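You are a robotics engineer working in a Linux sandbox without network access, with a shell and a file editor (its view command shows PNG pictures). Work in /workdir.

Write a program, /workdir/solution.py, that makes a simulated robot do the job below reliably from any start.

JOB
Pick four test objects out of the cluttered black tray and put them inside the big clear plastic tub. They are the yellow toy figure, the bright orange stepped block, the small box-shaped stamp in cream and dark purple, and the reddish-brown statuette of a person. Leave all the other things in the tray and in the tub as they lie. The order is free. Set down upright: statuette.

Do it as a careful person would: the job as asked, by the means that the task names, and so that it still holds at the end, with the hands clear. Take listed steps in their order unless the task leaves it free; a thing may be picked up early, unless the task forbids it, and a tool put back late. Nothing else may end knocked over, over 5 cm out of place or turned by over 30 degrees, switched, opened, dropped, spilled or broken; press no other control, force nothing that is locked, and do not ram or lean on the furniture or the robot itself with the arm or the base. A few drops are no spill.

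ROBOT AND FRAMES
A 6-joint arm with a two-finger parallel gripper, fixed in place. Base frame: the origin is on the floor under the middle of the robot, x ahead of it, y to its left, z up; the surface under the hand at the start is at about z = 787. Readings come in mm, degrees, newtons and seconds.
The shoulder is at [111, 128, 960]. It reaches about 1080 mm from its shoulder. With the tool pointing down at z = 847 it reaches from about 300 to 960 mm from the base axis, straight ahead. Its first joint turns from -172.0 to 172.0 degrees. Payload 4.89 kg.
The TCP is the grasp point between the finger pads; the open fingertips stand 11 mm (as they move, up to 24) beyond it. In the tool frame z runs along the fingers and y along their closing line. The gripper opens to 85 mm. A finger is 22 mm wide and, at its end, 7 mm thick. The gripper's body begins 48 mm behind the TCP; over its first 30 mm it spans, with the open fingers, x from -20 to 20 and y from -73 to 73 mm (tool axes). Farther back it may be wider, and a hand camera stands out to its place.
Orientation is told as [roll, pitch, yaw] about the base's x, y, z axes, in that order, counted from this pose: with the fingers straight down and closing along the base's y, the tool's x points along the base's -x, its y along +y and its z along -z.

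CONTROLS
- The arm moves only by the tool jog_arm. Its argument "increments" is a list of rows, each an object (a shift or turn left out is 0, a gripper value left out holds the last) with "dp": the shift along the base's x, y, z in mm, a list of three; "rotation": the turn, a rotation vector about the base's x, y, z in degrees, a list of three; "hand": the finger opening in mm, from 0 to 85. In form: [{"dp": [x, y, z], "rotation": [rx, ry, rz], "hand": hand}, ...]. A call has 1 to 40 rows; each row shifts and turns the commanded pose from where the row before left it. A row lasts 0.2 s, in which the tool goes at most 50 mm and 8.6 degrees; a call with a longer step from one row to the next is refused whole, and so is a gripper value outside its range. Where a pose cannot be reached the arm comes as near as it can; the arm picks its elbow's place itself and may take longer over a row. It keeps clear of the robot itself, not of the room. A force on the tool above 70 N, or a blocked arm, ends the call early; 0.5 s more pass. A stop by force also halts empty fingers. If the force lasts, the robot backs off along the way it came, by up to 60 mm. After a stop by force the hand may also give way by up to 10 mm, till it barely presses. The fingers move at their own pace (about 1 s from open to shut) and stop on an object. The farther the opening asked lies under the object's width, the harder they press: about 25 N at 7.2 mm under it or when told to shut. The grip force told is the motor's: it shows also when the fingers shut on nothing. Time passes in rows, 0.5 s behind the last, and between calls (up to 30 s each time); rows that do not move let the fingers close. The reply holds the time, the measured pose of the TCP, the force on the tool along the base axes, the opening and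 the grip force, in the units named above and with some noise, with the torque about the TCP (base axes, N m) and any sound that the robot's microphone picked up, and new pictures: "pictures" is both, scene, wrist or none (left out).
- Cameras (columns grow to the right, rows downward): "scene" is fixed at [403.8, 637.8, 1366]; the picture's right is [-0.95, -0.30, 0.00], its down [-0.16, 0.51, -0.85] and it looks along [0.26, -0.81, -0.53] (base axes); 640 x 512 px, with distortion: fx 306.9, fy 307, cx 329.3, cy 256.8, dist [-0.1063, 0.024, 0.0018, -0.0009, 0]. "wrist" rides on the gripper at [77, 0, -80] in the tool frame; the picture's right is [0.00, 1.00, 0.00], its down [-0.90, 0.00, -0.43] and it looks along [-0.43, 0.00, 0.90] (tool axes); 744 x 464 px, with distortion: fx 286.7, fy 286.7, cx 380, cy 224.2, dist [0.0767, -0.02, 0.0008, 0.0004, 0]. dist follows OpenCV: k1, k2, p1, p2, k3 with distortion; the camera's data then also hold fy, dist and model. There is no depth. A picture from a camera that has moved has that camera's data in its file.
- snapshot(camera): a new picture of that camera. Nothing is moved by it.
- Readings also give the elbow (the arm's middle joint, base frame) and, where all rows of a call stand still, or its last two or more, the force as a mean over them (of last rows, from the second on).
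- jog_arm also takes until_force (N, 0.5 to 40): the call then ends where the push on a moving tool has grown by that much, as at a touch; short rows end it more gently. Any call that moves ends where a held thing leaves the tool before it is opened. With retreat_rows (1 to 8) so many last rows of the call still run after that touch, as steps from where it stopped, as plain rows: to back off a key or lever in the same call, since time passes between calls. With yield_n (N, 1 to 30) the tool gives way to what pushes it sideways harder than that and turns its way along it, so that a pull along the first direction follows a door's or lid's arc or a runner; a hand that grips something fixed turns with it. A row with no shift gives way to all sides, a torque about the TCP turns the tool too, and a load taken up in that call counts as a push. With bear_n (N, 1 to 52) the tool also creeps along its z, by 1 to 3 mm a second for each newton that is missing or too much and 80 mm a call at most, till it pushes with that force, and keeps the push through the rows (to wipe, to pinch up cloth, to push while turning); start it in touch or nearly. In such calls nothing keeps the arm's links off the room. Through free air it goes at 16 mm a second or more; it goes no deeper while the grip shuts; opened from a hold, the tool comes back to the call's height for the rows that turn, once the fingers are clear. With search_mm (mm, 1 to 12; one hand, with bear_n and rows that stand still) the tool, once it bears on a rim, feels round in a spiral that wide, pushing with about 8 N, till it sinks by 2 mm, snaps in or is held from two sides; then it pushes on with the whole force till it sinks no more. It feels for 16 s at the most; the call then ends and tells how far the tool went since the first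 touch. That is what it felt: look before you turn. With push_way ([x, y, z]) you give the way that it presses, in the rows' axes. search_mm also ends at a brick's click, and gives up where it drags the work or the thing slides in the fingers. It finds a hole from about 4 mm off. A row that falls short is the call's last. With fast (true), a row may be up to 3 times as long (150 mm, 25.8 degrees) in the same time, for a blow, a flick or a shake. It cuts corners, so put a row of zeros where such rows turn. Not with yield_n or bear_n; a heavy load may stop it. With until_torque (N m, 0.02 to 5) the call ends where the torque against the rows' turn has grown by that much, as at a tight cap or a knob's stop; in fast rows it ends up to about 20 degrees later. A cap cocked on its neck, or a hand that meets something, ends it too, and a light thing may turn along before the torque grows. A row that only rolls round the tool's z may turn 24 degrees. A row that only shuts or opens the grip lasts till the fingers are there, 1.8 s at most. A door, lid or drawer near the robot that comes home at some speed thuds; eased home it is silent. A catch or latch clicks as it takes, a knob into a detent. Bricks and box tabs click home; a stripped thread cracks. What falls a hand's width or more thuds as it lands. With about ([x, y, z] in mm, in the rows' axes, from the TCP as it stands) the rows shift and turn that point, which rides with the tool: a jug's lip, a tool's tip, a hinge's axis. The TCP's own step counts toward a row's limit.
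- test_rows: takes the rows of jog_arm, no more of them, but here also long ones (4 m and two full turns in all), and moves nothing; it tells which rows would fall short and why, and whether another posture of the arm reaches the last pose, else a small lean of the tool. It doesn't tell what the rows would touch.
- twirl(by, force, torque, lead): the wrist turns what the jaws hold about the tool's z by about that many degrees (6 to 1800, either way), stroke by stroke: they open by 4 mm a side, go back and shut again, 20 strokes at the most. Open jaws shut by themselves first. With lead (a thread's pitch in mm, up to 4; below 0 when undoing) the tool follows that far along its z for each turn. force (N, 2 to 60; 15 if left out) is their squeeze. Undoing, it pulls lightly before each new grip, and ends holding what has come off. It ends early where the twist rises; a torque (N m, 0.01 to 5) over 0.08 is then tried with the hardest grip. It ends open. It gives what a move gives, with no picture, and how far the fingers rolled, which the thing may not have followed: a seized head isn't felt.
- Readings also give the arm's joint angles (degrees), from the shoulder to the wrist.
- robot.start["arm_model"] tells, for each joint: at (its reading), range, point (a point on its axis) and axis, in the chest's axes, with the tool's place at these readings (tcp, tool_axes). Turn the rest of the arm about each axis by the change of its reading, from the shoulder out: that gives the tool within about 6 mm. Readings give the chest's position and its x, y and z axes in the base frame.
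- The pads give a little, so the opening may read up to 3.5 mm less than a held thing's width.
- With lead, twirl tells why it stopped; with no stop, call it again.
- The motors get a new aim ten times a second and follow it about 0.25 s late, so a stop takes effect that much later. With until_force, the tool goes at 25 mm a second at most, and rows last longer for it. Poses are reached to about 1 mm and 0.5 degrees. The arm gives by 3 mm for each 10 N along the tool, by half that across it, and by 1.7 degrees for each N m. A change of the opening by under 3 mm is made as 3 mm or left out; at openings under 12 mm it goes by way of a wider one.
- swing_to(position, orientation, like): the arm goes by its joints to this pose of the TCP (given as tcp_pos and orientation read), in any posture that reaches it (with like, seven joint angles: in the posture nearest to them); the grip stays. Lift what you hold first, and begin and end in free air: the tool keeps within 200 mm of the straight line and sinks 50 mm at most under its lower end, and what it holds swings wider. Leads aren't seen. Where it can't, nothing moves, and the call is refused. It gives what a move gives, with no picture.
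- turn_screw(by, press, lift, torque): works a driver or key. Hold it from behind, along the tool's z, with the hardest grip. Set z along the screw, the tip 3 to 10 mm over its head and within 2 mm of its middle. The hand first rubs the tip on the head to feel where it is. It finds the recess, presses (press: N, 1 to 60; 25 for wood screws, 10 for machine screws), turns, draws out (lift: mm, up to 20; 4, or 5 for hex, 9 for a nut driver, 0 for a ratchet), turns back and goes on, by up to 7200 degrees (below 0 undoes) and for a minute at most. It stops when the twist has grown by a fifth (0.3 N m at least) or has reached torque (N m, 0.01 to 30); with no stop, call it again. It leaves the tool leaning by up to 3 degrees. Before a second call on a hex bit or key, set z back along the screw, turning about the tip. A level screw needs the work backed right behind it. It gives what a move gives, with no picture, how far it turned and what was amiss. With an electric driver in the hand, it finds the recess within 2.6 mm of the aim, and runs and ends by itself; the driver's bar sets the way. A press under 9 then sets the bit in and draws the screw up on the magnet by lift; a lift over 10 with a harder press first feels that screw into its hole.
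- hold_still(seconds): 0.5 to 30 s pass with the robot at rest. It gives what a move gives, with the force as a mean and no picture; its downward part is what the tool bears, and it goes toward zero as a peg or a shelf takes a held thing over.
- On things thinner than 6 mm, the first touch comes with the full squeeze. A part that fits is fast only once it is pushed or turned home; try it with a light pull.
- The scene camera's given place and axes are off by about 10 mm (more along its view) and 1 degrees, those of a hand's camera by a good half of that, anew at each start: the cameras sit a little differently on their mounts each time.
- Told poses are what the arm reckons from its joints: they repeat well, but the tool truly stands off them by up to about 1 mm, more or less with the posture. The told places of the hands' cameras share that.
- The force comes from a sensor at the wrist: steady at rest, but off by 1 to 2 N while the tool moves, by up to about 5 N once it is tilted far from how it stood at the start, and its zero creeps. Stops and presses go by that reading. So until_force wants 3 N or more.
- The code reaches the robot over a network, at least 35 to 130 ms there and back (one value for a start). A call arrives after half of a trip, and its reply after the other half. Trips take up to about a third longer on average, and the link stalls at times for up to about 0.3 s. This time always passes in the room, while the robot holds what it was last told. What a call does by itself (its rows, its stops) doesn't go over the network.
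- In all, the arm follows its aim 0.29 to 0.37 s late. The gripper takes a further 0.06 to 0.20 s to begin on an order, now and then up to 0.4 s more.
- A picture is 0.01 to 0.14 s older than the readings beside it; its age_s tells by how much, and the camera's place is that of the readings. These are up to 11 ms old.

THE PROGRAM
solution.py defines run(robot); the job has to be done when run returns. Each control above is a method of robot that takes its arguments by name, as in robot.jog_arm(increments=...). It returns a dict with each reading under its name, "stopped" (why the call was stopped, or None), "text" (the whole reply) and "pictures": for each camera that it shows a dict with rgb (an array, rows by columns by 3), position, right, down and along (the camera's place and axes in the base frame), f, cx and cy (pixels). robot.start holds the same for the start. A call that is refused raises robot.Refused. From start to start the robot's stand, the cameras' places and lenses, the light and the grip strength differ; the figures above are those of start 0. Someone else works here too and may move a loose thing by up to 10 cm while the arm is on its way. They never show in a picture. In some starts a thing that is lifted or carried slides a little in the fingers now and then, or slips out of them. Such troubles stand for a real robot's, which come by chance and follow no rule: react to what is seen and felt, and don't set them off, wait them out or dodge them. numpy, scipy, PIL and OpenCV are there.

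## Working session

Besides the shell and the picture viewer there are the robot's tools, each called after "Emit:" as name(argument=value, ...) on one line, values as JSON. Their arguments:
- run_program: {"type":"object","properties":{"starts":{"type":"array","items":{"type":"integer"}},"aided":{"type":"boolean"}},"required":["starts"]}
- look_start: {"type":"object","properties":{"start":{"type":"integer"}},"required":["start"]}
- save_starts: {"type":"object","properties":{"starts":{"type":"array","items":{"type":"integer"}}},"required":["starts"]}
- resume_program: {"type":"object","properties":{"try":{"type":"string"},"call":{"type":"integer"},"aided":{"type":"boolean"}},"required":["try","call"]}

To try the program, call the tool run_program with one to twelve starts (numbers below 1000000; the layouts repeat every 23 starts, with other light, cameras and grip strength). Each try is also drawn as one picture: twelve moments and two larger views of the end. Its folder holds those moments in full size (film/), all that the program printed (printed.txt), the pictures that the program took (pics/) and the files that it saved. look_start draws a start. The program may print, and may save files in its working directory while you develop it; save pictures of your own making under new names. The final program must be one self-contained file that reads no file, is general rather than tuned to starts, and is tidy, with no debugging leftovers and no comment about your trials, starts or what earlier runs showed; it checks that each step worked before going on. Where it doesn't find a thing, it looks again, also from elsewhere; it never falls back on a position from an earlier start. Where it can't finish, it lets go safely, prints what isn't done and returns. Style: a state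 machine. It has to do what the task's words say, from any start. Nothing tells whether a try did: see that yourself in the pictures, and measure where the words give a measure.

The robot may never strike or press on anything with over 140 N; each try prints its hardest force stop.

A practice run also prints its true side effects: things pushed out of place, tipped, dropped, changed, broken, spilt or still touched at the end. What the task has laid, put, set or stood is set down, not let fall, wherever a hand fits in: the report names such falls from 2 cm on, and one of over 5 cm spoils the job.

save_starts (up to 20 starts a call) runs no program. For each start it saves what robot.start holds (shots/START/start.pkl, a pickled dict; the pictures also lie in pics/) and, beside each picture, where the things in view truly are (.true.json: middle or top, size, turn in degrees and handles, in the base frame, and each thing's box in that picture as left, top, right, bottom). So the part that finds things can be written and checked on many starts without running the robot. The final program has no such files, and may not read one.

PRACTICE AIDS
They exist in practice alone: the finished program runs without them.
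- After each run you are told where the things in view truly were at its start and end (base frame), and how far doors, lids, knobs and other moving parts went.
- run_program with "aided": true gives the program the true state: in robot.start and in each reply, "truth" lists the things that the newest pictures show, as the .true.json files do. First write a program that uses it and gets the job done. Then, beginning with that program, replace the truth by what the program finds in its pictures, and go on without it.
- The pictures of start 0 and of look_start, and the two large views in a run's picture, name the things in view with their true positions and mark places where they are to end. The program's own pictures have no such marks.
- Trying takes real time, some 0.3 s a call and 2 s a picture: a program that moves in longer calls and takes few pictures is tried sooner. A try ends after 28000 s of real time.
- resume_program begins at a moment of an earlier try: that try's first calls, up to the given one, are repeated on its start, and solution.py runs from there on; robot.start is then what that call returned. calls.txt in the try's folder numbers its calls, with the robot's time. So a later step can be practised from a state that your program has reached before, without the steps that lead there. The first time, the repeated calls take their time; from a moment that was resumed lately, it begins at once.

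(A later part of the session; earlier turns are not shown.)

```bash
cd /workdir && cat src/c_shapes.py src/d_find.py
```

```text
# ---------------------------------------------------------------- the four things

def box(middle, half, rounding=0.0):
    def distance(p):
        q = np.abs(p - middle) - half + rounding
        return norm(np.maximum(q, 0)) + np.minimum(q.max(-1), 0) - rounding
    return distance


def egg(middle, radii):
    def distance(p):
        q = (p - middle) / radii + 1e-6
        return norm(q) * (norm(q) - 1) / norm(q / radii)
    return distance


def limb(start, end, start_radius, end_radius):
    def distance(p):
        line = np.subtract(end, start)
        t = np.clip((p - start) @ line / (line @ line), 0, 1)
        return norm(p - start - t[..., None] * line) - start_radius - t * (end_radius - start_radius)
    return distance


def polygon_distance(corners, p):
    """Signed distance of points in the plane from a polygon, negative inside."""
    corners = np.asarray(corners, float)
    nearest, inside = np.inf, False
    for a, b in zip(corners, np.roll(corners, -1, 0)):
        edge, q = b - a, p - a
        nearest = np.minimum(nearest, norm(q - np.clip(q @ edge / (edge @ edge), 0, 1)[..., None] * edge))
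        left = (edge[0] * q[..., 1] - edge[1] * q[..., 0]) * edge[1] > 0
        inside = inside ^ (((a[1] > p[..., 1]) != (b[1] > p[..., 1])) & left)
    return np.where(inside, -nearest, nearest)


def prism(axis, low, high, corners):
    def distance(p):
        flat = polygon_distance(corners, np.delete(p, axis, -1))
        lengthwise = np.maximum(low - p[..., axis], p[..., axis] - high)
        return np.hypot(np.maximum(flat, 0), np.maximum(lengthwise, 0)) + np.minimum(np.maximum(flat, lengthwise), 0)
    return distance


def paired(part):
    """The part and its mirror image across y."""
    return lambda p: part(np.stack([p[..., 0], np.abs(p[..., 1]), p[..., 2]], -1))


def sphere_points(count):
    z = 1 - (2 * np.arange(count) + 1) / count
    around = np.arange(count) * np.pi * (3 - np.sqrt(5))
    return np.stack([np.sqrt(1 - z * z) * np.cos(around), np.sqrt(1 - z * z) * np.sin(around), z], 1)


def spread(points, count):
    """Indices of points in an order that covers the cloud evenly from the first on."""
    order, gaps = [0], np.full(len(points), np.inf)
    for _ in range(min(count, len(points)) - 1):
        gaps = np.minimum(gaps, norm(points - points[order[-1]]))
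        order.append(gaps.argmax())
    return order


def scales(points, labels):
    """Small overlapping convex pieces of a skin, each of one colour: their corners and their colours."""
    corners, colours = [], []
    for label in np.unique(labels):
        own = points[labels == label]
        gaps = norm(own[:, None] - own[spread(own, len(own) // 40 + 2)])
        for piece in (gaps < gaps.min(1, keepdims=True) + 5).T:
            corners.append(own[piece][np.argmax(own[piece] @ sphere_points(40).T, 0)])
            colours.append(int(label))
    return np.array(corners), colours


class Field:
    """Distances on a regular grid; beyond the grid its border values hold."""

    def __init__(self, values, corner, cell):
        self.values, self.corner, self.cell = np.float32(values), np.asarray(corner, float), cell

    def __call__(self, points):
        index = np.moveaxis((points - self.corner) / self.cell, -1, 0)
        return ndimage.map_coordinates(self.values, index, order=1, mode='nearest')


SIGHTS = sphere_points(300)


class Thing:
    """A thing's shape and colours, and where it was last seen."""

    def __init__(self, name, half, parts, pinch_axes, rests, upright=False):
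        self.name, self.pinch_axes, self.upright = name, pinch_axes, upright
        self.rests = unit(np.array(rests, float))      # its own directions that point up when it lies still
        self.ends = self.rests[:1] if upright else self.rests
        self.colours = list(parts)
        self.pose = self.pinches = None
        self.blocked = []       # poses at which it could not be set down
        grid = lattice(*[np.arange(-h - 12.3, h + 13, 1.5) for h in half])
        per_colour = np.array([np.min([part(grid) for part in group], 0) for group in parts.values()])
        values = per_colour.min(0)
        self.distance = Field(values, grid[0, 0, 0], 1.5)
        self.middle = grid[values < 0].mean(0)
        skin = np.abs(values) < 0.75
        normals = unit(np.stack(np.gradient(values), -1)[skin])
        self.skin = grid[skin] - normals * values[skin][:, None]
        order = spread(self.skin, 2400)
        self.points, self.normals = np.float32(self.skin[order]), np.float32(normals[order])
        self.labels = per_colour.argmin(0)[skin][order]
        self.radius = norm(self.points).max()
        self.scales, self.scale_labels = scales(self.points, self.labels)
        self.visible = np.ones((len(SIGHTS), len(order)), bool)
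        solid = np.pad(values < 0, 1)
        for run in np.arange(2, 80, 3.0):
            ahead = self.points + 1.2 * self.normals + run * SIGHTS[:, None]
            index = np.rint((ahead - grid[0, 0, 0]) / 1.5).astype(int) + 1
            self.visible &= ~solid.take(np.ravel_multi_index(np.moveaxis(index, -1, 0), solid.shape, mode='clip'))

    def centre(self, at=None):
        return placed(self.pose if at is None else at, self.middle[None])[0]

    def tilt(self, poses):
        """How far it is from lying still on a level floor."""
        return angle(poses[..., None, 2, :3], self.rests).min(-1)

    def moved(self, start, poses):
        """How far its points go on average from one pose to the others."""
        return norm(placed(poses, self.points[:30]) - placed(start, self.points[:30])).mean(-1)


def make_things():
    x, y, z = np.eye(3)
    block = Thing('orange stepped block', (49, 17, 38), {'orange': [
        prism(1, -16.5, -3.2, [(-49, -37.5), (49, -37.5), (49, 37.5), (3, 37), (-12.5, 1.5), (-26.5, -1.5),
                               (-32, -19.5), (-49, -22.5)]),
        prism(1, -6, 16.5, [(-49, -37.5), (10.5, -37.5), (11.5, 28), (0, 27), (-4.5, 15), (-5, -7), (-22.5, -6),
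                            (-23, -22), (-49, -22)])]}, (0, 1, 2), (z, y, -y, (0.75, 0, -0.66)))
    toy = Thing('yellow toy figure', (72, 60, 21), {'yellow': [
        egg((-1.5, 0, 0), (39.5, 32, 21)), egg((24.5, 0, 0), (15.5, 28, 14)), egg((56.5, 0, 1), (15, 15, 15)),
        limb((30, 0, 0), (50, 0, 1), 13, 12), paired(limb((-15, 15.5, -1.5), (-49, 23.5, -1), 16.5, 15)),
        paired(box((-63, 29, 0), (7, 11.5, 16), 4)), paired(limb((29.5, 16, 0), (15.5, 40, 1), 11, 9.5)),
        paired(egg((8.5, 51.5, 2), (11, 8.5, 4))), paired(limb((5, 47, 2), (-3, 48, 2), 3, 2.5))]}, (1, 2), (z, -z))
    stamp = Thing('cream and purple stamp', (43, 30, 18), {
        'cream': [paired(prism(1, 24, 30, [(-33, -17), (-8, -18), (32, -13), (32, 13), (-8, 18), (-33, 17)])),
                  box((-28.5, 0, 15.5), (4.5, 26, 1.8)), box((-28.5, 0, -15.5), (4.5, 26, 1.8))],
        'purple': [box((12, 0, 0), (24, 23.5, 16.5), 1), box((-16, 0, 0), (5, 17, 13))],
        'dark': [box((39, 0, 0), (4, 22, 14), 2)]}, (1, 2), (z, -z, x, -x, y, -y))
    statuette = Thing('reddish-brown statuette', (29, 35, 44), {'brown': [
        box((0, 0, -36.5), (28.5, 34.5, 7), 0.5), limb((6, 0, -26), (6.5, 0, -1), 15.5, 15),
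        egg((7, 0, 4.5), (14, 19, 9)), egg((6, 0, 29), (14.7, 14.7, 14.7)), limb((6, 0, 8), (6, 0, 20), 6, 6),
        paired(limb((7, 20, 6), (2, 21.5, -12), 5, 5.5)), paired(limb((1.5, 21.5, -11.5), (-13.5, 14.5, -16.5), 5.5, 5)),
        paired(limb((0, 9, -23), (-19, 11, -24), 7, 6)), paired(box((-23, 10.5, -19), (3.5, 5.5, 10), 2.5))]},
        (0, 1, 2), (z, (-1, 0, -0.13), (1, 0, -0.1), (0, 1, -0.26), (0, -1, -0.26)), upright=True)
    return [block, toy, stamp, statuette]


# ---------------------------------------------------------------- finding the things

def band(values, low, high, soft):
    """1 between low and high, 0 outside, with soft borders."""
    return np.clip(np.minimum(values - low, high - values) / soft + 0.5, 0, 1)


def balanced(view):
    return blur(np.float32(view.rgb), 0.7) * view.camera.balance


def hsv(view):
    hue, saturation, value = cv2.split(cv2.cvtColor(view.layer(balanced), cv2.COLOR_RGB2HSV))
    return (hue + 120) % 360 - 120, saturation, value


def colour_match(view, colour):
    """How well each pixel matches the colour, from 0 to 1."""
    hue, sat, value = view.layer(hsv)
    red = hue - 18 * (sat - 0.6)        # sheen turns the hue of red things as it pales them
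    if colour == 'orange':
        deep = np.maximum(sat - 0.8, 0)
        match = band(red, 2.3 - 35 * deep, 10.5 + 60 * deep, 2.5) * band(sat, 0.48, 2, 0.1)
    elif colour == 'brown':
        match = band(red, 10.8, 22, 2.5) * band(sat, 0.23, 0.84, 0.08)
    elif colour == 'yellow':
        match = band(hue, 43 - 40 * np.maximum(sat - 0.6, 0), 64, 5) * band(sat, 0.38, 2, 0.12)
    elif colour == 'purple':
        match = band(hue, -80, -25, 14) * band(sat, 0.07, 0.3, 0.04)
    elif colour == 'cream':
        match = band(hue, 14, 60, 14) * band(sat, 0.045, 0.2, 0.03) * band(value, 50, 999, 30)
    else:
        return 0.5 * band(sat, -1, 0.35, 0.1)
    own = match * value
    return match * band(value, 16, 999, 10) * np.minimum(own / (0.6 * cv2.dilate(own, np.ones((3, 3))) + 1e-3), 1)


def evidence(view, thing, sigma):
    """For and against each of the thing's colours, in light and in shade, stacked in one tall picture."""
    key = (thing.name, sigma)
    if key not in view.layers:
        dark = band(view.layer(hsv)[2], -99, 36, 20)
        sheets = []
        for colour in thing.colours:
            lit = 2 * colour_match(view, colour) - 1
            shaded = np.maximum(lit, 0.9 * dark - 1)
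            sheets += [np.pad(blur(sheet * view.layer(uncovered), sigma), ((1, 1), (0, 0))) for sheet in (lit, shaded)]
        view.layers[key] = np.int16(np.vstack(sheets) * 1000)
    return view.layers[key]


def outlook(thing, view, poses, count):
    """Where the thing's points show in the view at each pose, and the solid angle that each fills."""
    points, normals = thing.points[:count], thing.normals[:count]
    relative = np.float32(inverse(view.eye) @ poses)
    seen = placed(relative, points)
    eyes = -np.einsum('nij,ni->nj', axes(relative), spot(relative))
    facing = np.maximum(eyes @ normals.T - np.sum(points * normals, 1), 0)
    square = np.einsum('npi,npi->np', seen, seen)
    solid = facing / (square * np.sqrt(square)) * thing.visible[np.argmax(eyes @ SIGHTS.T, 1), :count]
    return *view.camera.pixels(seen), solid * (4 / count)


def agreement(thing, views, poses, count, sigma, centre):
    """How much of its own colours the thing's outline would hold at each pose; about 1 at best."""
    total = np.zeros(len(poses))
    for first in range(0, len(poses), 200):
        some = poses[first:first + 200]
        sideways = some[:, 2, :3] @ thing.normals[:count].T < 0.4
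        for view in views:
            sheet = 2 * thing.labels[:count] + (sideways | view.shaded)
            columns, rows, solid = outlook(thing, view, some, count)
            height = view.camera.shape[0]
            found = lookup(evidence(view, thing, sigma), columns, rows.clip(-1, height) + 1 + sheet * (height + 2))
            total[first:first + 200] += np.sum(found * solid, 1) * norm(spot(view.eye) - centre) ** 2
    return total / (1000 * len(views))


def purity(thing, views, at):
    """The mean evidence over what shows of the thing at this pose, from -1 to 1."""
    centre, shown = spot(at), 0.05 * len(views)
    for view in views:
        columns, rows, solid = outlook(thing, view, at[None], 1200)
        solid = solid * (np.array(thing.colours)[thing.labels[:1200]] != 'dark')
        shown += np.sum(lookup(view.layer(uncovered), columns, rows) * solid) * norm(spot(view.eye) - centre) ** 2
    return agreement(thing, views, at[None], 1200, 1, centre)[0] * len(views) / shown


def convincing(thing, views, at):
    return agreement(thing, views, at[None], 1200, 1, spot(at))[0] > 0.1 and purity(thing, views, at) > 0.1


def forget(views, everything=False):
    """Frees the evidence that was worked out from the views, or all their layers."""
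    for view in views:
        view.layers = {key: layer for key, layer in view.layers.items() if callable(key) and not everything}


def climb(score, seeds, reach, rounds, trials=24, shrink=0.8):
    """Random search from each seed; reach is the first spread of turns and shifts, in the base frame
    (six numbers) or as a matrix whose rows are the free ways. Gives poses and scores, best first."""
    random = np.random.default_rng(0)
    reach = np.diag(reach) if np.ndim(reach) == 1 else np.array(reach)
    poses, every = seeds.copy(), np.arange(len(seeds))
    for k in range(rounds):
        steps = random.standard_normal((trials // 2, len(reach))) @ reach * shrink ** k
        steps = np.vstack([np.zeros(6), steps, -steps])
        scores = score(nudged(poses[:, None], steps).reshape(-1, 4, 4)).reshape(len(poses), -1)
        order = np.argsort(-scores, 1)
        blend = nudged(poses, steps[order[:, :max(3, trials // 6)]].mean(1))
        poses = np.where((score(blend) > scores.max(1))[:, None, None], blend, nudged(poses, steps[order[:, 0]]))
    scores = score(poses)
    order = every[np.argsort(-scores)]
    return poses[order], scores[order]


def nudged(poses, steps):
    return pose(turn(steps[..., :3]) @ axes(poses), spot(poses) + steps[..., 3:])


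def distinct(poses, count, degrees):
    """The first poses that are turned by so much against each other."""
    kept, free = [], np.ones(len(poses), bool)
    while free.any() and len(kept) < count:
        kept.append(free.argmax())
        free &= np.einsum('nij,ij->n', axes(poses), axes(poses[kept[-1]])) < 1 + 2 * np.cos(np.radians(degrees))
    return poses[kept]


def fitness(thing, views, centre, count, sigma):
    """A score for poses of a thing that lies somewhere: it likes to rest flat and can't sink in the table."""
    def score(poses):
        lowest = np.min(poses[:, 2, :3] @ thing.points[:300].T, 1) + poses[:, 2, 3]
        return (agreement(thing, views, poses, count, sigma, centre)
                - 0.01 * np.maximum(TABLE - 2 - lowest, 0) - 0.001 * np.minimum(thing.tilt(poses), 20))
    return score


def likeliest(thing, views, poses):
    """The pose that suits the views best; one that lies flat is preferred to one that needs a support."""
    scores = fitness(thing, views, spot(poses).mean(0), 2400, 1)(poses)
    return poses[np.argmax(scores + 0.07 * np.abs(scores) * (thing.tilt(poses) < 7))]


def refine(thing, views, seeds):
    """The best pose near the seeds."""
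    centre = spot(seeds[0])
    poses, _ = climb(fitness(thing, views, centre, 700, 2), seeds, [5, 5, 5, 3, 3, 3], 9)
    best = likeliest(thing, views, poses)
    return climb(fitness(thing, views, centre, 2400, 1), best[None], [2, 2, 2, 1, 1, 1], 12, 30, 0.85)[0][0]


def fit(thing, views, centre):
    """The best pose of a thing that lies about there, in whatever way."""
    ups = np.vstack([thing.rests, sphere_points(90)])
    rotations = (yawed(np.arange(0, 360, 15))[:, None] @ turn(shortest_turn(ups, UP))).reshape(-1, 3, 3)
    seeds = pose(rotations, centre - rotations @ thing.middle)
    rough = fitness(thing, views, centre, 220, 3.5)
    seeds = distinct(seeds[np.argsort(-rough(seeds))], 50, 24)
    seeds, _ = climb(rough, seeds, [8, 8, 8, 7, 7, 8], 7, 18)
    return refine(thing, views, distinct(seeds, 8, 15))


LEVEL = np.eye(6)[2:5]       # the ways in which a thing can move on a floor


def seated(thing, views, at, floor):
    """The pose made exact if the thing lies flat, and if it lies on the floor at this height."""
    if thing.tilt(at) > 9:
        return at
    rest = thing.rests[angle(thing.rests, at[2, :3]).argmin()]
    flat, z = pose(axes(at) @ turn(shortest_turn(rest, at[2, :3])), spot(at)), floor - np.min(thing.skin @ rest)
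    flat[2, 3] = z if abs(z - at[2, 3]) < 7 else at[2, 3] - 1.5
    score = fitness(thing, views, spot(at), 2400, 1)
    poses, scores = climb(score, flat[None], 1.5 * LEVEL, 8)
    return poses[0] if scores[0] > 0.85 * score(at[None])[0] else at


def overlap(thing, view):
    """A score for poses of a thing that is close to the camera: the evidence within its outline, as a share
    of all that speaks for it in the picture."""
    height, width = view.camera.shape
    sheets = evidence(view, thing, 1.5).reshape(-1, 2, height + 2, width).mean(1, np.float32)[:, 1:-1:3, ::3]
    sheets /= max(sheets.max(0).clip(0).sum(), 1e5)

    def score(poses):
        seen = placed(np.float32(inverse(view.eye) @ poses), thing.scales.reshape(-1, 3))
        corners = np.int32(np.stack(view.camera.pixels(seen), -1) * (8 / 3)).reshape(len(poses), len(thing.scales), -1, 2)
        depths, scores = norm(seen).reshape(corners.shape[:3]).mean(2), []
        for outlines, order in zip(corners, np.argsort(-depths)):
            canvas = np.zeros(sheets.shape[1:], np.uint8)
            for k in order:
                cv2.fillConvexPoly(canvas, cv2.convexHull(outlines[k]), thing.scale_labels[k] + 1, cv2.LINE_4, 3)
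            scores.append(sum(np.sum(sheet, where=canvas == k) for k, sheet in enumerate(sheets, 1)))
        return np.array(scores)
    return score


def displacement(thing, view):
    """How far from its last place the thing shows in this one view."""
    score = overlap(thing, view)
    seeds = shifted(thing.pose, at_level(lattice(*[np.arange(-48, 49, 12)] * 2).reshape(-1, 2), 0))
    here = climb(score, thing.pose[None], 1.5 * LEVEL, 4, 12)[1][0]
    poses, scores = climb(score, seeds[np.argsort(-score(seeds))[:3]], [[6], [5], [5]] * LEVEL, 7, 12)
    if here <= 0:
        return np.inf
    return thing.moved(thing.pose, poses[0]) if scores[0] > 1.15 * here else 0


def in_hand(thing, view, tool, grasp):
    """The tool's pose in the thing's frame, as the thing now sits between the pads."""
    expected, fits = tool @ inverse(grasp.hold), overlap(thing, view)
    pivot, (across, closing, ahead) = placed(expected, grasp.patch[None])[0], axes(tool).T
    swings = turn(np.outer(np.arange(-96, 97, 12), closing))
    seeds = pose(swings @ axes(expected), pivot + swings @ (spot(expected) - pivot))
    seeds = shifted(seeds[:, None], -np.outer(np.arange(-7, 36, 7), UP)).reshape(-1, 4, 4)
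    scale = max(fits(seeds).max(), 0.02)

    def score(poses):
        return fits(poses) / scale - 0.002 * thing.moved(expected, poses)

    play = 1 + abs(view.gap - grasp.width) / 4
    ways = [np.r_[5 * closing, 0, 0, 0], np.r_[0, 0, 0, 3 * across], np.r_[0, 0, 0, 4 * ahead],
            np.r_[0, 0, 0, 0.5 * play * closing], np.r_[0.7 * play * across, 0, 0, 0], np.r_[0.7 * play * ahead, 0, 0, 0]]
    poses, _ = climb(score, seeds[np.argsort(-score(seeds))[:4]], ways, 4, 18)
    poses, scores = climb(score, poses[:1], 0.7 * np.array(ways), 12, 24, 0.88)
    return inverse(poses[0]) @ tool if scores[0] > score(expected[None])[0] + 0.02 else grasp.hold


ROOM = np.float32(lattice(np.arange(250, 1200, 8), np.arange(-700, 700, 8), np.arange(TABLE + 12, TABLE + 130, 12)))


def votes(thing, views):
    """For each place over the table, how much the views agree that the thing's colours show there."""
    total, seen = 0, 0.5
    for view in views:
        match = sum(colour_match(view, colour) * (0.5 if colour == 'cream' else 1)
                    for colour in thing.colours if colour != 'dark')
        sigma = 9 * view.camera.matrix[0, 0] / (view.eye[2, 3] - TABLE)
        free = view.layer(uncovered)
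        both = view.sample(blur(np.dstack([np.float32(match) * free, free]), sigma), ROOM)
        total, seen = total + both[..., 0], seen + both[..., 1]
    return ndimage.gaussian_filter((total / (seen + 1)) ** 2, 1)


def peaks(volume, count):
    """The middles of the strongest heaps of votes."""
    volume, found = volume.copy(), []
    floor = max(0.003, 0.12 * volume.max())
    while len(found) < count and volume.max() > floor:
        top = np.unravel_index(volume.argmax(), volume.shape)
        near = norm(ROOM[..., :2] - ROOM[top][:2]) < 45
        weight = np.maximum(volume[near] - 0.5 * volume[top], 0)
        found.append(weight @ ROOM[near] / weight.sum())
        volume[near] = 0
    return found
```

```bash
cd /workdir && cat src/e_world.py
```

```text
# ---------------------------------------------------------------- the tub, the tray and what is in the way

def bright_lines(view):
    grey = np.log(blur(np.float32(view.rgb).min(2), 0.8) + 10)
    ridge = cv2.morphologyEx(grey, cv2.MORPH_TOPHAT, cv2.getStructuringElement(cv2.MORPH_ELLIPSE, (9, 9)))
    return blur(np.float32(band(ridge, 0.12, 9, 0.15) * (blur(view.layer(hsv)[1], 3) < 0.25)), 1)


def dark_edges(view):
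    grey = np.log(blur(np.float32(view.rgb).max(2), 1) + 6)
    edge = band(np.hypot(cv2.Sobel(grey, -1, 1, 0), cv2.Sobel(grey, -1, 0, 1)), 0.4, 99, 0.5)
    return edge * band(cv2.erode(grey, np.ones((7, 7))), -9, np.percentile(grey, 45), 0.2)


def steep(view):
    """The uncovered pixels that look well down."""
    rays = view.camera.rays(lattice(np.arange(4, view.camera.shape[0], 8), np.arange(4, view.camera.shape[1], 8))[..., ::-1])
    slant = angle(rays @ axes(view.eye).T, -UP).reshape(len(range(4, view.camera.shape[0], 8)), -1)
    return view.layer(uncovered) * cv2.resize(np.float32(band(slant, -99, 48, 10)), view.camera.shape[::-1])


def along(corners, z, weight, inset=0):
    """Marks every 4 mm along a line of corners, inset to its right: x, y, z and weight."""
    marks = []
    for a, b in zip(np.array(corners[:-1], float), np.array(corners[1:], float)):
        way = unit(b - a)
        marks += [(*(a + t * way + inset * way[::-1] * (1, -1)), z, weight) for t in np.arange(20, norm(b - a) - 20, 4)]
    return marks


CELL = 2.0
MAP = np.float32(lattice(np.arange(200, 1300, CELL), np.arange(-800, 800, CELL)))


class Bin:
    """The tub or the tray: the outlines and heights of its floor and rim, the width of its lip, the power by
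    which its walls curve up, and the marks by which it is found."""

    def __init__(self, name, foot, rim, floor, top, lip, curve, marks, layer):
        self.name, self.foot, self.rim, self.floor, self.top = name, foot, rim, floor, top
        self.lip, self.curve = lip, curve
        self.marks, self.layer = np.array(marks), layer
        self.pose = self.depth = self.heights = None

    def score(self, views, poses):
        points, total, seen = placed(poses, self.marks[:, :3]), 0, 0
        for view in views:
            free = view.sample(view.layer(steep), points)
            total = total + (view.sample(view.layer(self.layer), points) * free) @ self.marks[:, 3]
            seen = seen + free.sum(1)
        return total / (seen + 0.2 * len(self.marks) * len(views))

    def search(self, views):
        """Finds it anywhere on the table; tells whether it did."""
        coarse, size, levels, guesses = MAP[::3, ::3], 3 * CELL, {}, []
        for z in set(self.marks[:, 2]):
            points = at_level(MAP, TABLE + z)
            free = [view.sample(view.layer(steep), points) for view in views]
            total = sum(view.sample(view.layer(self.layer), points) * f for view, f in zip(views, free))
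            levels[z] = np.pad(blur(total / (sum(free) + 1), 2)[::3, ::3], 64)
        for yaw in np.arange(0, 360, 2):
            cells, fits = np.rint(self.marks[:, :3] @ yawed(yaw).T / size).astype(int) + 64, 0
            for z, level in levels.items():
                pattern, own = np.zeros((129, 129), np.float32), self.marks[:, 2] == z
                np.add.at(pattern, (cells[own, 0], cells[own, 1]), self.marks[own, 3])
                fits = fits + cv2.matchTemplate(level, pattern, cv2.TM_CCORR)
            guesses.append((fits.max(), pose(yawed(yaw), [*coarse[np.unravel_index(fits.argmax(), fits.shape)], TABLE])))
        seeds = distinct(np.array([at for _, at in sorted(guesses, key=lambda guess: -guess[0])]), 5, 3)
        self.pose, strength = self.settle(views, seeds)
        return strength > 0.12

    def settle(self, views, seeds):
        poses, scores = climb(lambda poses: self.score(views, poses), seeds, [[0.7], [4], [4]] * LEVEL, 14)
        return poses[0], scores[0]

    def inside(self, points):
        """How far inside the floor's outline the points lie."""
        return -polygon_distance(placed(self.pose, np.pad(self.foot, ((0, 0), (0, 1))))[:, :2], points[..., :2])

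    def stand(self):
        """Works out its floor and walls on the map."""
        self.depth = self.inside(MAP)
        beyond = polygon_distance(placed(self.pose, np.pad(self.rim, ((0, 0), (0, 1))))[:, :2], MAP)
        slope = np.clip(self.depth / np.minimum(self.depth + np.minimum(beyond, 0), -1e-3), 0, 1) * (self.depth < 0)
        self.heights = np.where(beyond < self.lip, TABLE + self.floor + slope ** self.curve * (self.top - self.floor), 0)


def make_bins():
    foot = [(270, -192), (-277, -160), (-280, 181), (268, 165)]
    shoulder = [(260, -214), (-289, -182), (-296, 203), (60, 193.5)]
    rim = [(260, -222), (-291, -189), (-300, 212), (60, 201)]
    tub = Bin('clear tub', foot, [(280, -215), (-285, -182), (-292, 204), (280, 186)], 3, 137, 17, 1,
              along(foot + foot[:1], 4, 1) + along(shoulder, 89, 1) + along(rim, 134, 1), bright_lines)
    edge = [(250, -216), (0, -208.5), (-251.5, -198), (-249, 207), (0, 214), (252, 214), (250, -216)]
    tray = Bin('black tray', [(222, -186), (-222, -168), (-220, 176), (222, 188)],
               [(238, -204), (-240, -187), (-238, 196), (240, 203)], 16, 76, 14, 5,
               along(edge, 75, 1.5) + along(edge, 75, -0.75, 8) + along(edge, 75, -0.75, -8)
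               + along([(-222, -180), (-219, 170)], 18, 1), dark_edges)
    return tub, tray


def clear_of(view, things):
    """The pixels that show neither the gripper nor one of these things."""
    free = view.layer(uncovered).copy()
    for thing in things:
        points = placed(thing.pose, thing.points[:800])
        radii = 1.5 + 4.2 * view.camera.matrix[0, 0] / norm(points - spot(view.eye))
        for column, row, radius in zip(*view.pixels(points), radii):
            cv2.circle(free, (round(column), round(row)), round(radius), 0, -1)
    return free


def relief(views, things, flat):
    """Heights over the cells at which three views show the same pattern or colour; 0 where they don't."""
    def mean(image):
        return cv2.blur(image, (5, 5))

    levels = np.arange(TABLE, TABLE + 130, 3)
    images = [np.dstack([np.sqrt(blur(view.layer(balanced), 0.7) + 8), clear_of(view, things)]) for view in views]
    pattern, colour = np.zeros((2,) + flat.shape[:2] + levels.shape, np.float32)
    trios = list(itertools.combinations(range(len(views)), 3))
    for k, z in enumerate(levels):
        samples = [view.sample(image, at_level(flat, z)) for view, image in zip(views, images)]
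        tones, means = [np.ascontiguousarray(sample[..., :3]) for sample in samples], [mean(sample) for sample in samples]
        tints = [unit(tone) for tone in tones]

        def together(i, j):
            return (mean(np.einsum('xyc,xyc->xy', tones[i], tones[j]))
                    - np.einsum('xyc,xyc->xy', means[i][..., :3], means[j][..., :3]))

        gains = [(means[i][..., 3] > 0.99) / np.sqrt(together(i, i) + 0.06) for i in range(len(views))]
        vivid = [(tint.sum(2) < 1.724) & (tone.sum(2) > 18) & (sample[..., 3] > 0.99)
                 for tint, tone, sample in zip(tints, tones, samples)]
        alike, same = {}, {}
        for i, j in itertools.combinations(range(len(views)), 2):
            apart = 2 - 2 * np.einsum('xyc,xyc->xy', tints[i], tints[j])
            alike[i, j] = together(i, j) * gains[i] * gains[j] - 6 * mean(apart)
            same[i, j] = vivid[i] & vivid[j] & (apart < 0.006)
        for i, j, h in trios:
            pattern[..., k] = np.maximum(pattern[..., k], np.min([alike[i, j], alike[i, h], alike[j, h]], 0))
            colour[..., k] += same[i, j] & same[i, h] & same[j, h]
    best, heights = pattern.max(2), levels[pattern.argmax(2)]
    rival = np.where(np.abs(levels - heights[..., None]) > 9, pattern, 0).max(2)
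    sharp = (best > 0.72) & (best > rival + 0.1)
    plain = (colour ** 2 @ levels) / np.maximum((colour ** 2).sum(2), 1) * (colour.sum(2) >= 3)
    heights = np.where(sharp, heights, plain)
    around = np.lib.stride_tricks.sliding_window_view(np.pad(heights, 2), (5, 5))
    return heights * ((np.abs(around - heights[..., None, None]) < 7).sum((2, 3)) >= 10)


def hull(views, things, flat, floor):
    """Heights up to which something may stand over the cells, from where the views see the bare floor.
    The floor has the commonest look at the given points; glare and thin lines pass for floor too."""
    levels = floor[0, 2] + np.arange(2, 125, 5)
    bare, seen = np.zeros((2,) + flat.shape[:2] + levels.shape, np.float32)
    for view in views:
        image, free = cv2.medianBlur(view.layer(balanced), 5), clear_of(view, things)
        colours = view.sample(image, floor)[view.sample(free, floor) > 0.99]
        colours = colours[np.ptp(colours, axis=1) < 0.18 * colours.max(1)]
        if len(colours) > 50:
            ratio = (image + 6) / (np.median(colours, 0) + 6)
            brightness = ratio.mean(2)
            like = (brightness > 0.8) & (np.ptp(ratio, axis=2) < (0.06 + 0.08 * band(brightness, 1.3, 99, 0.3)) * brightness)
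            like = cv2.morphologyEx(np.float32(like), cv2.MORPH_CLOSE, np.ones((3, 3)))
            both = np.dstack([like * free, free])
            for k, z in enumerate(levels):
                sample = view.sample(both, at_level(flat, z))
                bare[..., k] += sample[..., 0]
                seen[..., k] += sample[..., 1]
    heights = np.where(bare > np.clip(0.3 * seen, 0.5, 1.7), 0, levels + 3).max(2)
    open_floor = bare[..., 0] > np.maximum(0.65 * seen[..., 0], 1.7)
    return cv2.morphologyEx(np.float32(heights * ~open_floor), cv2.MORPH_OPEN, np.ones((3, 3)))


def cells(points):
    index = np.rint((points[..., :2] - MAP[0, 0]) / CELL).astype(int)
    return index[..., 0].clip(0, MAP.shape[0] - 1), index[..., 1].clip(0, MAP.shape[1] - 1)


def window(points, margin):
    """The part of the map round these points."""
    points = np.reshape(points, (-1, np.shape(points)[-1]))[:, :2]
    low, high = cells(points.min(0) - margin), cells(points.max(0) + margin)
    return slice(low[0], high[0] + 1), slice(low[1], high[1] + 1)


def disc(radius):
    return cv2.getStructuringElement(cv2.MORPH_ELLIPSE, (2 * round(radius / CELL) + 1,) * 2)


def tops(points):
    """The points as heights on the map."""
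    heights = np.zeros(MAP.shape[:2], np.float32)
    np.maximum.at(heights, cells(points), points[:, 2])
    return heights


class Space:
    """How far a point is, sideways, from anything that reaches up to its height; negative inside."""

    def __init__(self, heights, part):
        heights, self.corner = heights[part], np.r_[MAP[part][0, 0], TABLE - 4]
        levels = np.arange(TABLE - 4, max(heights.max(), TABLE) + 6, CELL)
        self.values = np.zeros(heights.shape + levels.shape, np.int8)
        for k, z in enumerate(levels):
            taken = np.uint8(heights > z - 2)
            outside, inside = (CELL * cv2.distanceTransform(mask, cv2.DIST_L2, 5).clip(0, 30) for mask in (1 - taken, taken))
            self.values[..., k] = np.where(taken, -np.minimum(inside - 1, heights - z + 3), outside - 1)

    def __call__(self, points):
        index = np.moveaxis(np.rint((points - self.corner) / CELL).astype(np.int32), -1, 0)
        return self.values.take(np.ravel_multi_index(index, self.values.shape, mode='clip'))


class World:
    """Heights of all that the hand has to keep off."""

    def __init__(self):
        self.tub, self.tray = make_bins()
        self.things = make_things()
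        self.clutter, self.contents = np.zeros((2,) + MAP.shape[:2], np.float32)

    def placed_things(self, gone=()):
        return [thing for thing in self.things if thing.pose is not None and thing not in gone]

    def ground(self):
        return np.maximum(np.maximum(self.tub.heights, self.tray.heights), TABLE)

    def firm(self, gone=()):
        """The walls and the known things."""
        return np.max([self.ground()] + [tops(placed(thing.pose, thing.skin)) for thing in self.placed_things(gone)], 0)

    def loose(self):
        """The other things, as far as the pictures tell."""
        return np.maximum(self.clutter, self.contents)

    def sense_clutter(self, views, middle):
        part = window(middle, 120)
        known = ((self.tub.heights > 0) & (self.tub.depth < 4)) | ((self.tray.heights > 0) & (self.tray.depth < 0))
        for thing in self.placed_things():
            known |= tops(placed(thing.pose, thing.skin)) > 0
        heights = relief(views, self.placed_things(), MAP[part]) * (1 - cv2.dilate(np.uint8(known), disc(4))[part])
        self.clutter[part] = heights * (heights > self.ground()[part] + 6)

    def sense_floor(self, views, area, z):
        """Maps what stands on a plain floor at height z."""
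        part, things = window(MAP[area], 0), self.placed_things()
        heights = np.zeros_like(self.contents)
        heights[part] = hull(views, things, MAP[part], at_level(MAP[area][::15], z))
        heights = cv2.morphologyEx(heights * area, cv2.MORPH_CLOSE, disc(10))
        if heights.any():
            part = window(MAP[heights > 0], 10)
            surface = relief(views[:6], things, MAP[part])
            surface = cv2.dilate(cv2.morphologyEx(np.float32(surface), cv2.MORPH_CLOSE, disc(12)), disc(4))
            broad = cv2.morphologyEx(np.uint8(surface > 0), cv2.MORPH_OPEN, disc(24)) > 0
            heights[part][broad] = np.minimum(heights[part], surface + 5)[broad]
        self.contents[area], self.clutter[area] = heights[area], 0
```

```bash
cd /workdir && cat src/f_plan.py
```

```text
# ---------------------------------------------------------------- planning

def hand_points(gap):
    """Points on the fingers, the palm, the gripper's body and the camera, in the tool's frame."""
    points = []
    for half, outline in finger_parts(gap):
        rim = np.linspace(outline, np.roll(outline, 1, 0), 4, endpoint=False).reshape(-1, 2)
        points += [np.insert(rim, 0, x, 1) for x in (-half, half)] + [np.insert(outline, 0, 0, 1)]
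    points.append(lattice([-18, -6, 6, 18], [-20, -10, 0, 10, 20], [-48]).reshape(-1, 3))
    around = yawed(np.arange(0, 360, 24))[:, 0]
    points += [radius * around + z * UP for radius, z in ((38, -60), (38, -85), (40, -110), (45, -140), (45, -175))]
    cube = lattice(*[[-1, 0, 1]] * 3).reshape(-1, 3)
    return np.vstack(points + [22 * cube + (77, 0, -81), 16 * cube[::2] + (-48, 0, -115)])


STEEPEST = 68.0      # the most that the tool leans
BARRED = 1e5         # the cost of a pose on a route that the arm can't take
RELEASE = 10.0       # how much wider than a thing the fingers open to let go of it
HANDS = np.float32([hand_points(gap) for gap in range(0, 88, 2)])


def hand(gaps):
    return HANDS[np.rint(np.clip(gaps, 0, OPEN) / 2).astype(int)]


def backed(tools, distance):
    return shifted(tools, -distance * tools[..., :3, 2])


def lean(tools):
    return angle(tools[..., :3, 2], -UP)


def settable(thing, holds, widths, up):
    """Whether the thing, held so, can lie on a floor with this side up: the hand comes from above, and the
    fingertips stay off the floor."""
    rise = up @ axes(holds)
    tips = (spot(holds) @ up + fingertip(widths) * rise[..., 2] - 11 * np.abs(rise[..., 0])
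            - (widths / 2 + 8) * np.abs(rise[..., 1]))
    return (rise[..., 2] < -np.cos(np.radians(STEEPEST))) & (tips > np.min(thing.points @ up) + 3)


def pinches_along(thing, frame):
    """The firm pinches with the tool's axes along this frame of the thing: rows of the TCP, the middle of the
    pressed patch, the width, and how far the thing may slide before it is lost."""
    local = thing.skin @ frame
    corner = local.min(0) - (10, 0, 36)
    index = np.rint((local - corner) / 2).astype(int)
    faces = np.full((2, index[:, 0].max() + 6, index[:, 2].max() + 18), -999, np.float32)
    for face, side in zip(faces, (1, -1)):
        np.maximum.at(face, (index[:, 0], index[:, 2]), side * local[:, 1])
    pads = np.lib.stride_tricks.sliding_window_view(faces[..., :-2], (11, 19), (1, 2))[:, ::2]
    touch = pads.max((3, 4))
    patch = (pads >= touch[..., None, None] - 1.5).all(0)[..., 2:-2, :-2]
    swept = ndimage.maximum_filter1d(np.maximum.accumulate(faces, 2), 15, 1)[:, 5:-5:2, 20:]
    width = touch.sum(0)
    i, j = np.nonzero((patch.sum((2, 3)) >= 6) & (width > 8) & (width < 76) & (swept.sum(0) < width + 3))
    patch, width = patch[i, j], width[i, j]
    tips = np.stack([corner[0] + 4 * i + 10, (touch[0] - touch[1])[i, j] / 2, corner[2] + 2 * j + 36], 1)
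    pad = lattice(np.arange(-6, 7, 2), [0], np.arange(-36, -3, 2))[:, 0]
    middles = tips + np.einsum('nuw,uwc->nc', patch, pad) / patch.sum((1, 2))[:, None]
    tcps = tips - np.multiply.outer(fingertip(width), UP)
    free = thing.distance((hand(width + 10) + tcps[:, None] + 2 * UP) @ frame.T).min(1) > 2
    return np.c_[tcps @ frame.T, middles @ frame.T, width, 36 - 2 * patch.any(1).argmax(1)][free]


class Pinches:
    """All the ways in which the fingers can take a thing, in its own frame."""

    def __init__(self, thing):
        frames = np.vstack([np.roll(np.eye(3), axis - 1, 0) @ turn(np.outer(np.arange(0, 360, 15), (0, 1, 0)))
                            for axis in thing.pinch_axes])
        found = [pinches_along(thing, frame) for frame in frames]
        ways = np.repeat(np.arange(len(frames)), [len(rows) for rows in found])
        ways, rows = np.r_[ways, ways + len(frames)], np.vstack(found * 2)
        self.holds = pose(np.vstack([frames, frames @ yawed(180)])[ways], rows[:, :3])
        self.patches, self.widths, self.depths = rows[:, 3:6], rows[:, 6], rows[:, 7]
        self.kinds = 2 * ways + np.any([settable(thing, self.holds, self.widths, up) for up in thing.ends], 0)
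        self.doubts = np.zeros(len(rows))

    def doubt(self, grasp, amount):
        """Makes this grasp and those like it less welcome."""
        apart = norm(spot(self.holds) - spot(grasp.hold)) / 20 + angle(self.holds[:, :3, 2], grasp.hold[:3, 2]) / 50
        alike = np.abs(self.holds[:, :3, 1] @ grasp.hold[:3, 1]) > 0.9
        self.doubts += amount * alike * np.maximum(1 - apart, 0)


Grasp = collections.namedtuple('Grasp', 'merit tool hold patch width opening')
Berth = collections.namedtuple('Berth', 'merit thing grasp pose')


def clearance(space, poses, points):
    """The least room round the points at each of the poses."""
    room = np.zeros(len(poses))
    for first in range(0, len(poses), 400):
        some = slice(first, first + 400)
        room[some] = space(placed(np.float32(poses[some]), points[some] if points.ndim == 3 else points)).min(1)
    return room


def lack(room, wanted):
    return np.maximum(wanted - room, 0)


def tightness(room):
    return 0.6 * lack(room, 11) + 1.5 * lack(room, 3) + 10 * lack(room, -3)


class Planner:
    """Finds routes and grasps in the world as it stands, without the things that are gone."""

    def __init__(self, arm, world, gone=()):
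        self.arm, self.firm, self.loose = arm, world.firm(gone), world.loose()
        in_tray = world.tray.depth > 0
        heights = np.max([self.firm, self.loose, np.where(in_tray, TABLE + world.tray.top + 12, TABLE + 15)], 0)
        self.ceiling = cv2.dilate(np.float32(heights), disc(12)) + 32
        self.over_wrist = cv2.dilate(self.ceiling, np.ones((45, 45))) + 35
        awkward = in_tray | (norm(MAP - arm.base[:2]) < 400)
        self.delicate = cv2.dilate(np.float32(awkward + 2 * (world.contents > 0) * (world.tub.depth > 0)), disc(20))

    def feasible(self, tools, spare=0):
        """Whether the arm reaches the poses with its wrist clear of the room."""
        good = self.arm.reaches(tools, spare)
        for joint in self.arm.posture(tools)[4:]:
            good &= joint[..., 2] > self.over_wrist[cells(joint)]
        return good

    def route(self, start, end, gap, load=None):
        """The cost and the poses of a way from above start to above end, with the load's points in the
        tool's frame. It keeps low and carries nothing over other things where it needn't."""
        a, b = self.arm.coordinates(start), self.arm.coordinates(end)
        count = int(max(norm(b[:2] - a[:2]) / (45 if load is None else 24), norm(b[3:] - a[3:]) / 7)) + 3
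        t = np.linspace(0, 1, count)[:, None]
        line = a + t * (b - a)
        bends = lattice(*[np.arange(-4, 5)] * 2).reshape(-1, 2) * min(110, norm(b[:2] - a[:2]) / 4)
        aside = bends @ (3 * t * (1 - t) * np.c_[1 - t, t]).T
        tools = pose(turn(line[:, 3:] * (1, 1, 0)) @ yawed(line[:, 5]) @ DOWN,
                     line[:, :3] + aside[..., None] * unit(np.cross((b - a)[:3], UP)))
        points = placed(np.float32(tools), hand(gap) if load is None else np.vstack([hand(gap), load]))
        need = spot(tools)[..., 2] + np.max(self.ceiling[cells(points)] - points[..., 2], -1)
        steps = norm(np.diff(spot(tools)[..., :2], axis=1, prepend=spot(tools)[:, :1, :2]))
        run = np.cumsum(steps, 1)
        slack = 0.8 * np.maximum(np.abs(run[:, None] - run[..., None]) - 30, 0)
        spot(tools)[..., 2] = np.maximum(spot(tools)[..., 2], np.max(need[:, None] - slack, -1))
        cost = run[:, -1] + np.abs(np.diff(spot(tools)[..., 2], axis=1)).sum(1) / 2 + norm(b[3:] - a[3:]) / 2
        if load is not None:
            cost += 4 * np.sum(self.delicate[cells(points[..., -len(load):, :])].mean(-1) * steps, 1)
        cost += BARRED * np.sum(~self.feasible(tools), 1)
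        return cost.min(), tools[cost.argmin()]

    def grasps(self, thing, at, steepest=STEEPEST):
        """The best grasp of each kind on the thing at this pose, best first."""
        pinches = thing.pinches
        tools = at @ pinches.holds
        levers = norm(((pinches.patches - thing.middle) @ axes(at).T)[:, :2])
        merits = pinches.depths - 0.4 * levers - 0.12 * lean(tools) - pinches.doubts
        used = np.flatnonzero((lean(tools) < steepest) & settable(thing, pinches.holds, pinches.widths, at[2, :3]))
        used = used[self.feasible(tools[used], 4) & self.feasible(shifted(tools[used], 110 * UP))]
        tools, merits, widths = tools[used], merits[used], pinches.widths[used]
        part = window(spot(at), 230)
        firm, loose = Space(self.firm, part), Space(self.loose, part)

        def trouble(poses, gaps):
            room = clearance(firm, poses, hand(gaps))
            return (np.where(room < 2, np.inf, 2.5 * lack(room, 6))
                    + 2 * lack(clearance(loose, poses, hand(gaps)), 5))

        openings = np.minimum(widths + [[20], [14], [10]], OPEN)
        troubles = np.array([np.max([trouble(backed(tools, back), gaps) for back in (0, 14, 28, 45)], 0)
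                             + 0.4 * lack(gaps - widths, 20) for gaps in openings])
        merits = merits - np.maximum(troubles.min(0), trouble(tools, widths))
        order = np.argsort(-merits)[:np.isfinite(merits).sum()]
        order = order[np.sort(np.unique(pinches.kinds[used][order], return_index=True)[1])]
        return [Grasp(merits[k], tools[k], pinches.holds[used[k]], pinches.patches[used[k]], widths[k],
                      openings[troubles[:, k].argmin(), k]) for k in order]


def needs(berth):
    """The points that the thing and the hand take up at a berth."""
    fingers = hand(berth.grasp.width + RELEASE)
    return np.vstack([placed(berth.pose, berth.thing.points[:150]),
                      placed(berth.pose @ berth.grasp.hold, fingers[fingers[:, 2] > -100])])


def clash(thing, poses, later):
    """How much the thing at each of the poses is in the way of the later berths."""
    total = np.zeros(len(poses))
    for berth in later:
        near = norm(spot(poses) - spot(berth.pose)) < thing.radius + 100
        total[near] += np.minimum(tightness(clearance(thing.distance, inverse(poses[near]), needs(berth)) - 2), 80)
    return total


class Floor:
    """A level floor on which things are to be set down."""

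    def __init__(self, planner, area, z, stride):
        self.planner, self.z = planner, z
        self.space = Space(np.maximum(planner.firm, planner.loose), window(MAP[area], 150))
        spots = MAP[::stride, ::stride][area[::stride, ::stride]]
        self.spots = spots[(self.space(at_level(spots, z + 8)) > 12) & (norm(spots - planner.arm.base[:2]) < 1060)]

    def room(self, thing, poses, count):
        return clearance(self.space, shifted(poses, 8 * UP), thing.points[:count])

    def resting(self, thing, up):
        """The thing's free poses with this side up."""
        rotations = yawed(np.arange(0, 360, 10)) @ turn(shortest_turn(up, UP))
        poses = pose(rotations[:, None], at_level(self.spots, self.z - np.min(thing.skin @ up))).reshape(-1, 4, 4)
        for count in (12, 60):
            poses = poses[self.room(thing, poses, count) > -2]
        return poses

    def merits(self, thing, poses, grasp):
        tools, merits = poses @ grasp.hold, np.full(len(poses), -np.inf)
        used = self.planner.feasible(tools, 5)
        used[used] = self.planner.feasible(shifted(tools[used], 70 * UP))
        poses, tools, fingers = poses[used], tools[used], hand(grasp.width + RELEASE)
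        hand_room = np.minimum(clearance(self.space, tools, fingers), clearance(self.space, backed(tools, 25), fingers[::2]))
        merits[used] = (grasp.merit - tightness(self.room(thing, poses, 300)) - tightness(hand_room)
                        - 0.15 * lean(tools) - norm(spot(tools) - spot(grasp.tool)) / 150
                        - np.maximum(norm(spot(tools) - self.planner.arm.base) - 800, 0) / 25
                        - sum(3 * lack(thing.moved(at, poses), 20) for at in thing.blocked))
        return merits

    def berths(self, thing, grasps, ups):
        """The best berths that differ in place or turn, best first."""
        found = {}
        for up in ups:
            fitting = sorted((grasp for grasp in grasps if settable(thing, grasp.hold, grasp.width, up)),
                             key=lambda grasp: 0.25 * angle(grasp.hold[:3, 2], -up) - grasp.merit)[:6]
            poses = self.resting(thing, up) if fitting else None
            for grasp in fitting:
                merits = self.merits(thing, poses, grasp)
                for k in np.flatnonzero(merits > grasp.merit - 90):
                    heading = np.arctan2(*(axes(poses[k]) @ grasp.hold[:3, 1])[:2]) % np.pi
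                    key = (*spot(poses[k])[:2] // 24, heading // 0.53)
                    if key not in found or found[key].merit < merits[k]:
                        found[key] = Berth(merits[k], thing, grasp, poses[k])
        return sorted(found.values(), key=lambda berth: -berth.merit)[:150]

    def adjusted(self, berth, later):
        """The berth moved to where it has the most room."""
        def merits(poses):
            return self.merits(berth.thing, poses, berth.grasp) - clash(berth.thing, poses, later)

        poses, _ = climb(merits, berth.pose[None], [[5], [4], [4]] * LEVEL, 8, 40)
        return berth._replace(merit=self.merits(berth.thing, poses, berth.grasp)[0], pose=poses[0])

    def way_to(self, berth):
        grasp = berth.grasp
        return self.planner.route(grasp.tool, berth.pose @ grasp.hold, grasp.width, carried(berth.thing, grasp.hold))

    def stopovers(self, thing, grasps, ups):
        """Berths from which the thing can be taken again, each with the merit of both steps."""
        berths, found = self.berths(thing, grasps, ups), []
        while berths and len(found) < 6:
            berth = berths[0]
            if self.way_to(berth)[0] < BARRED:
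                sequels = [grasp.merit - 0.7 * angle(grasp.hold[:3, 2], -up)
                           for grasp in self.planner.grasps(thing, berth.pose)
                           for up in thing.ends if settable(thing, grasp.hold, grasp.width, up)]
                found.append((berth.merit + max(sequels, default=-200), berth))
            berths = [other for other in berths if norm(turn_vector(axes(other.pose) @ axes(berth.pose).T)) > 35]
        return found

    def pack(self, choices):
        """From lists of berths for things that follow each other, the first thing's berth that suits all best,
        and those that it leaves to the others; None if it has none."""
        sets, totals = np.zeros((1, 0), int), np.zeros(1)
        for k, berths in enumerate(choices):
            sums = totals[:, None] + [berth.merit for berth in berths]
            for j, earlier in enumerate(choices[:k]):
                poses = np.array([berth.pose for berth in earlier])
                sums -= np.array([clash(earlier[0].thing, poses, [berth]) for berth in berths]).T[sets[:, j]]
            best = np.argsort(-sums, None)[:8000]
            sets, totals = np.c_[sets[best // len(berths)], best % len(berths)], sums.ravel()[best]
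        found = []
        for k in np.sort(np.unique(sets[:, 0], return_index=True)[1]):
            first, *later = [berths[i] for berths, i in zip(choices, sets[k])]
            rest = totals[k] - first.merit + clash(first.thing, first.pose[None], later)[0]
            first = self.adjusted(first, later)
            rest -= clash(first.thing, first.pose[None], later)[0]
            cost = self.way_to(first)[0]
            if cost < BARRED:
                found.append((first.merit + rest - cost / 150, first, later))
            if len(found) == 8:
                break
        return max(found, key=lambda plan: plan[0])[1:] if found else (None, [])


def carried(thing, hold):
    return placed(inverse(hold), thing.points[:120])
```

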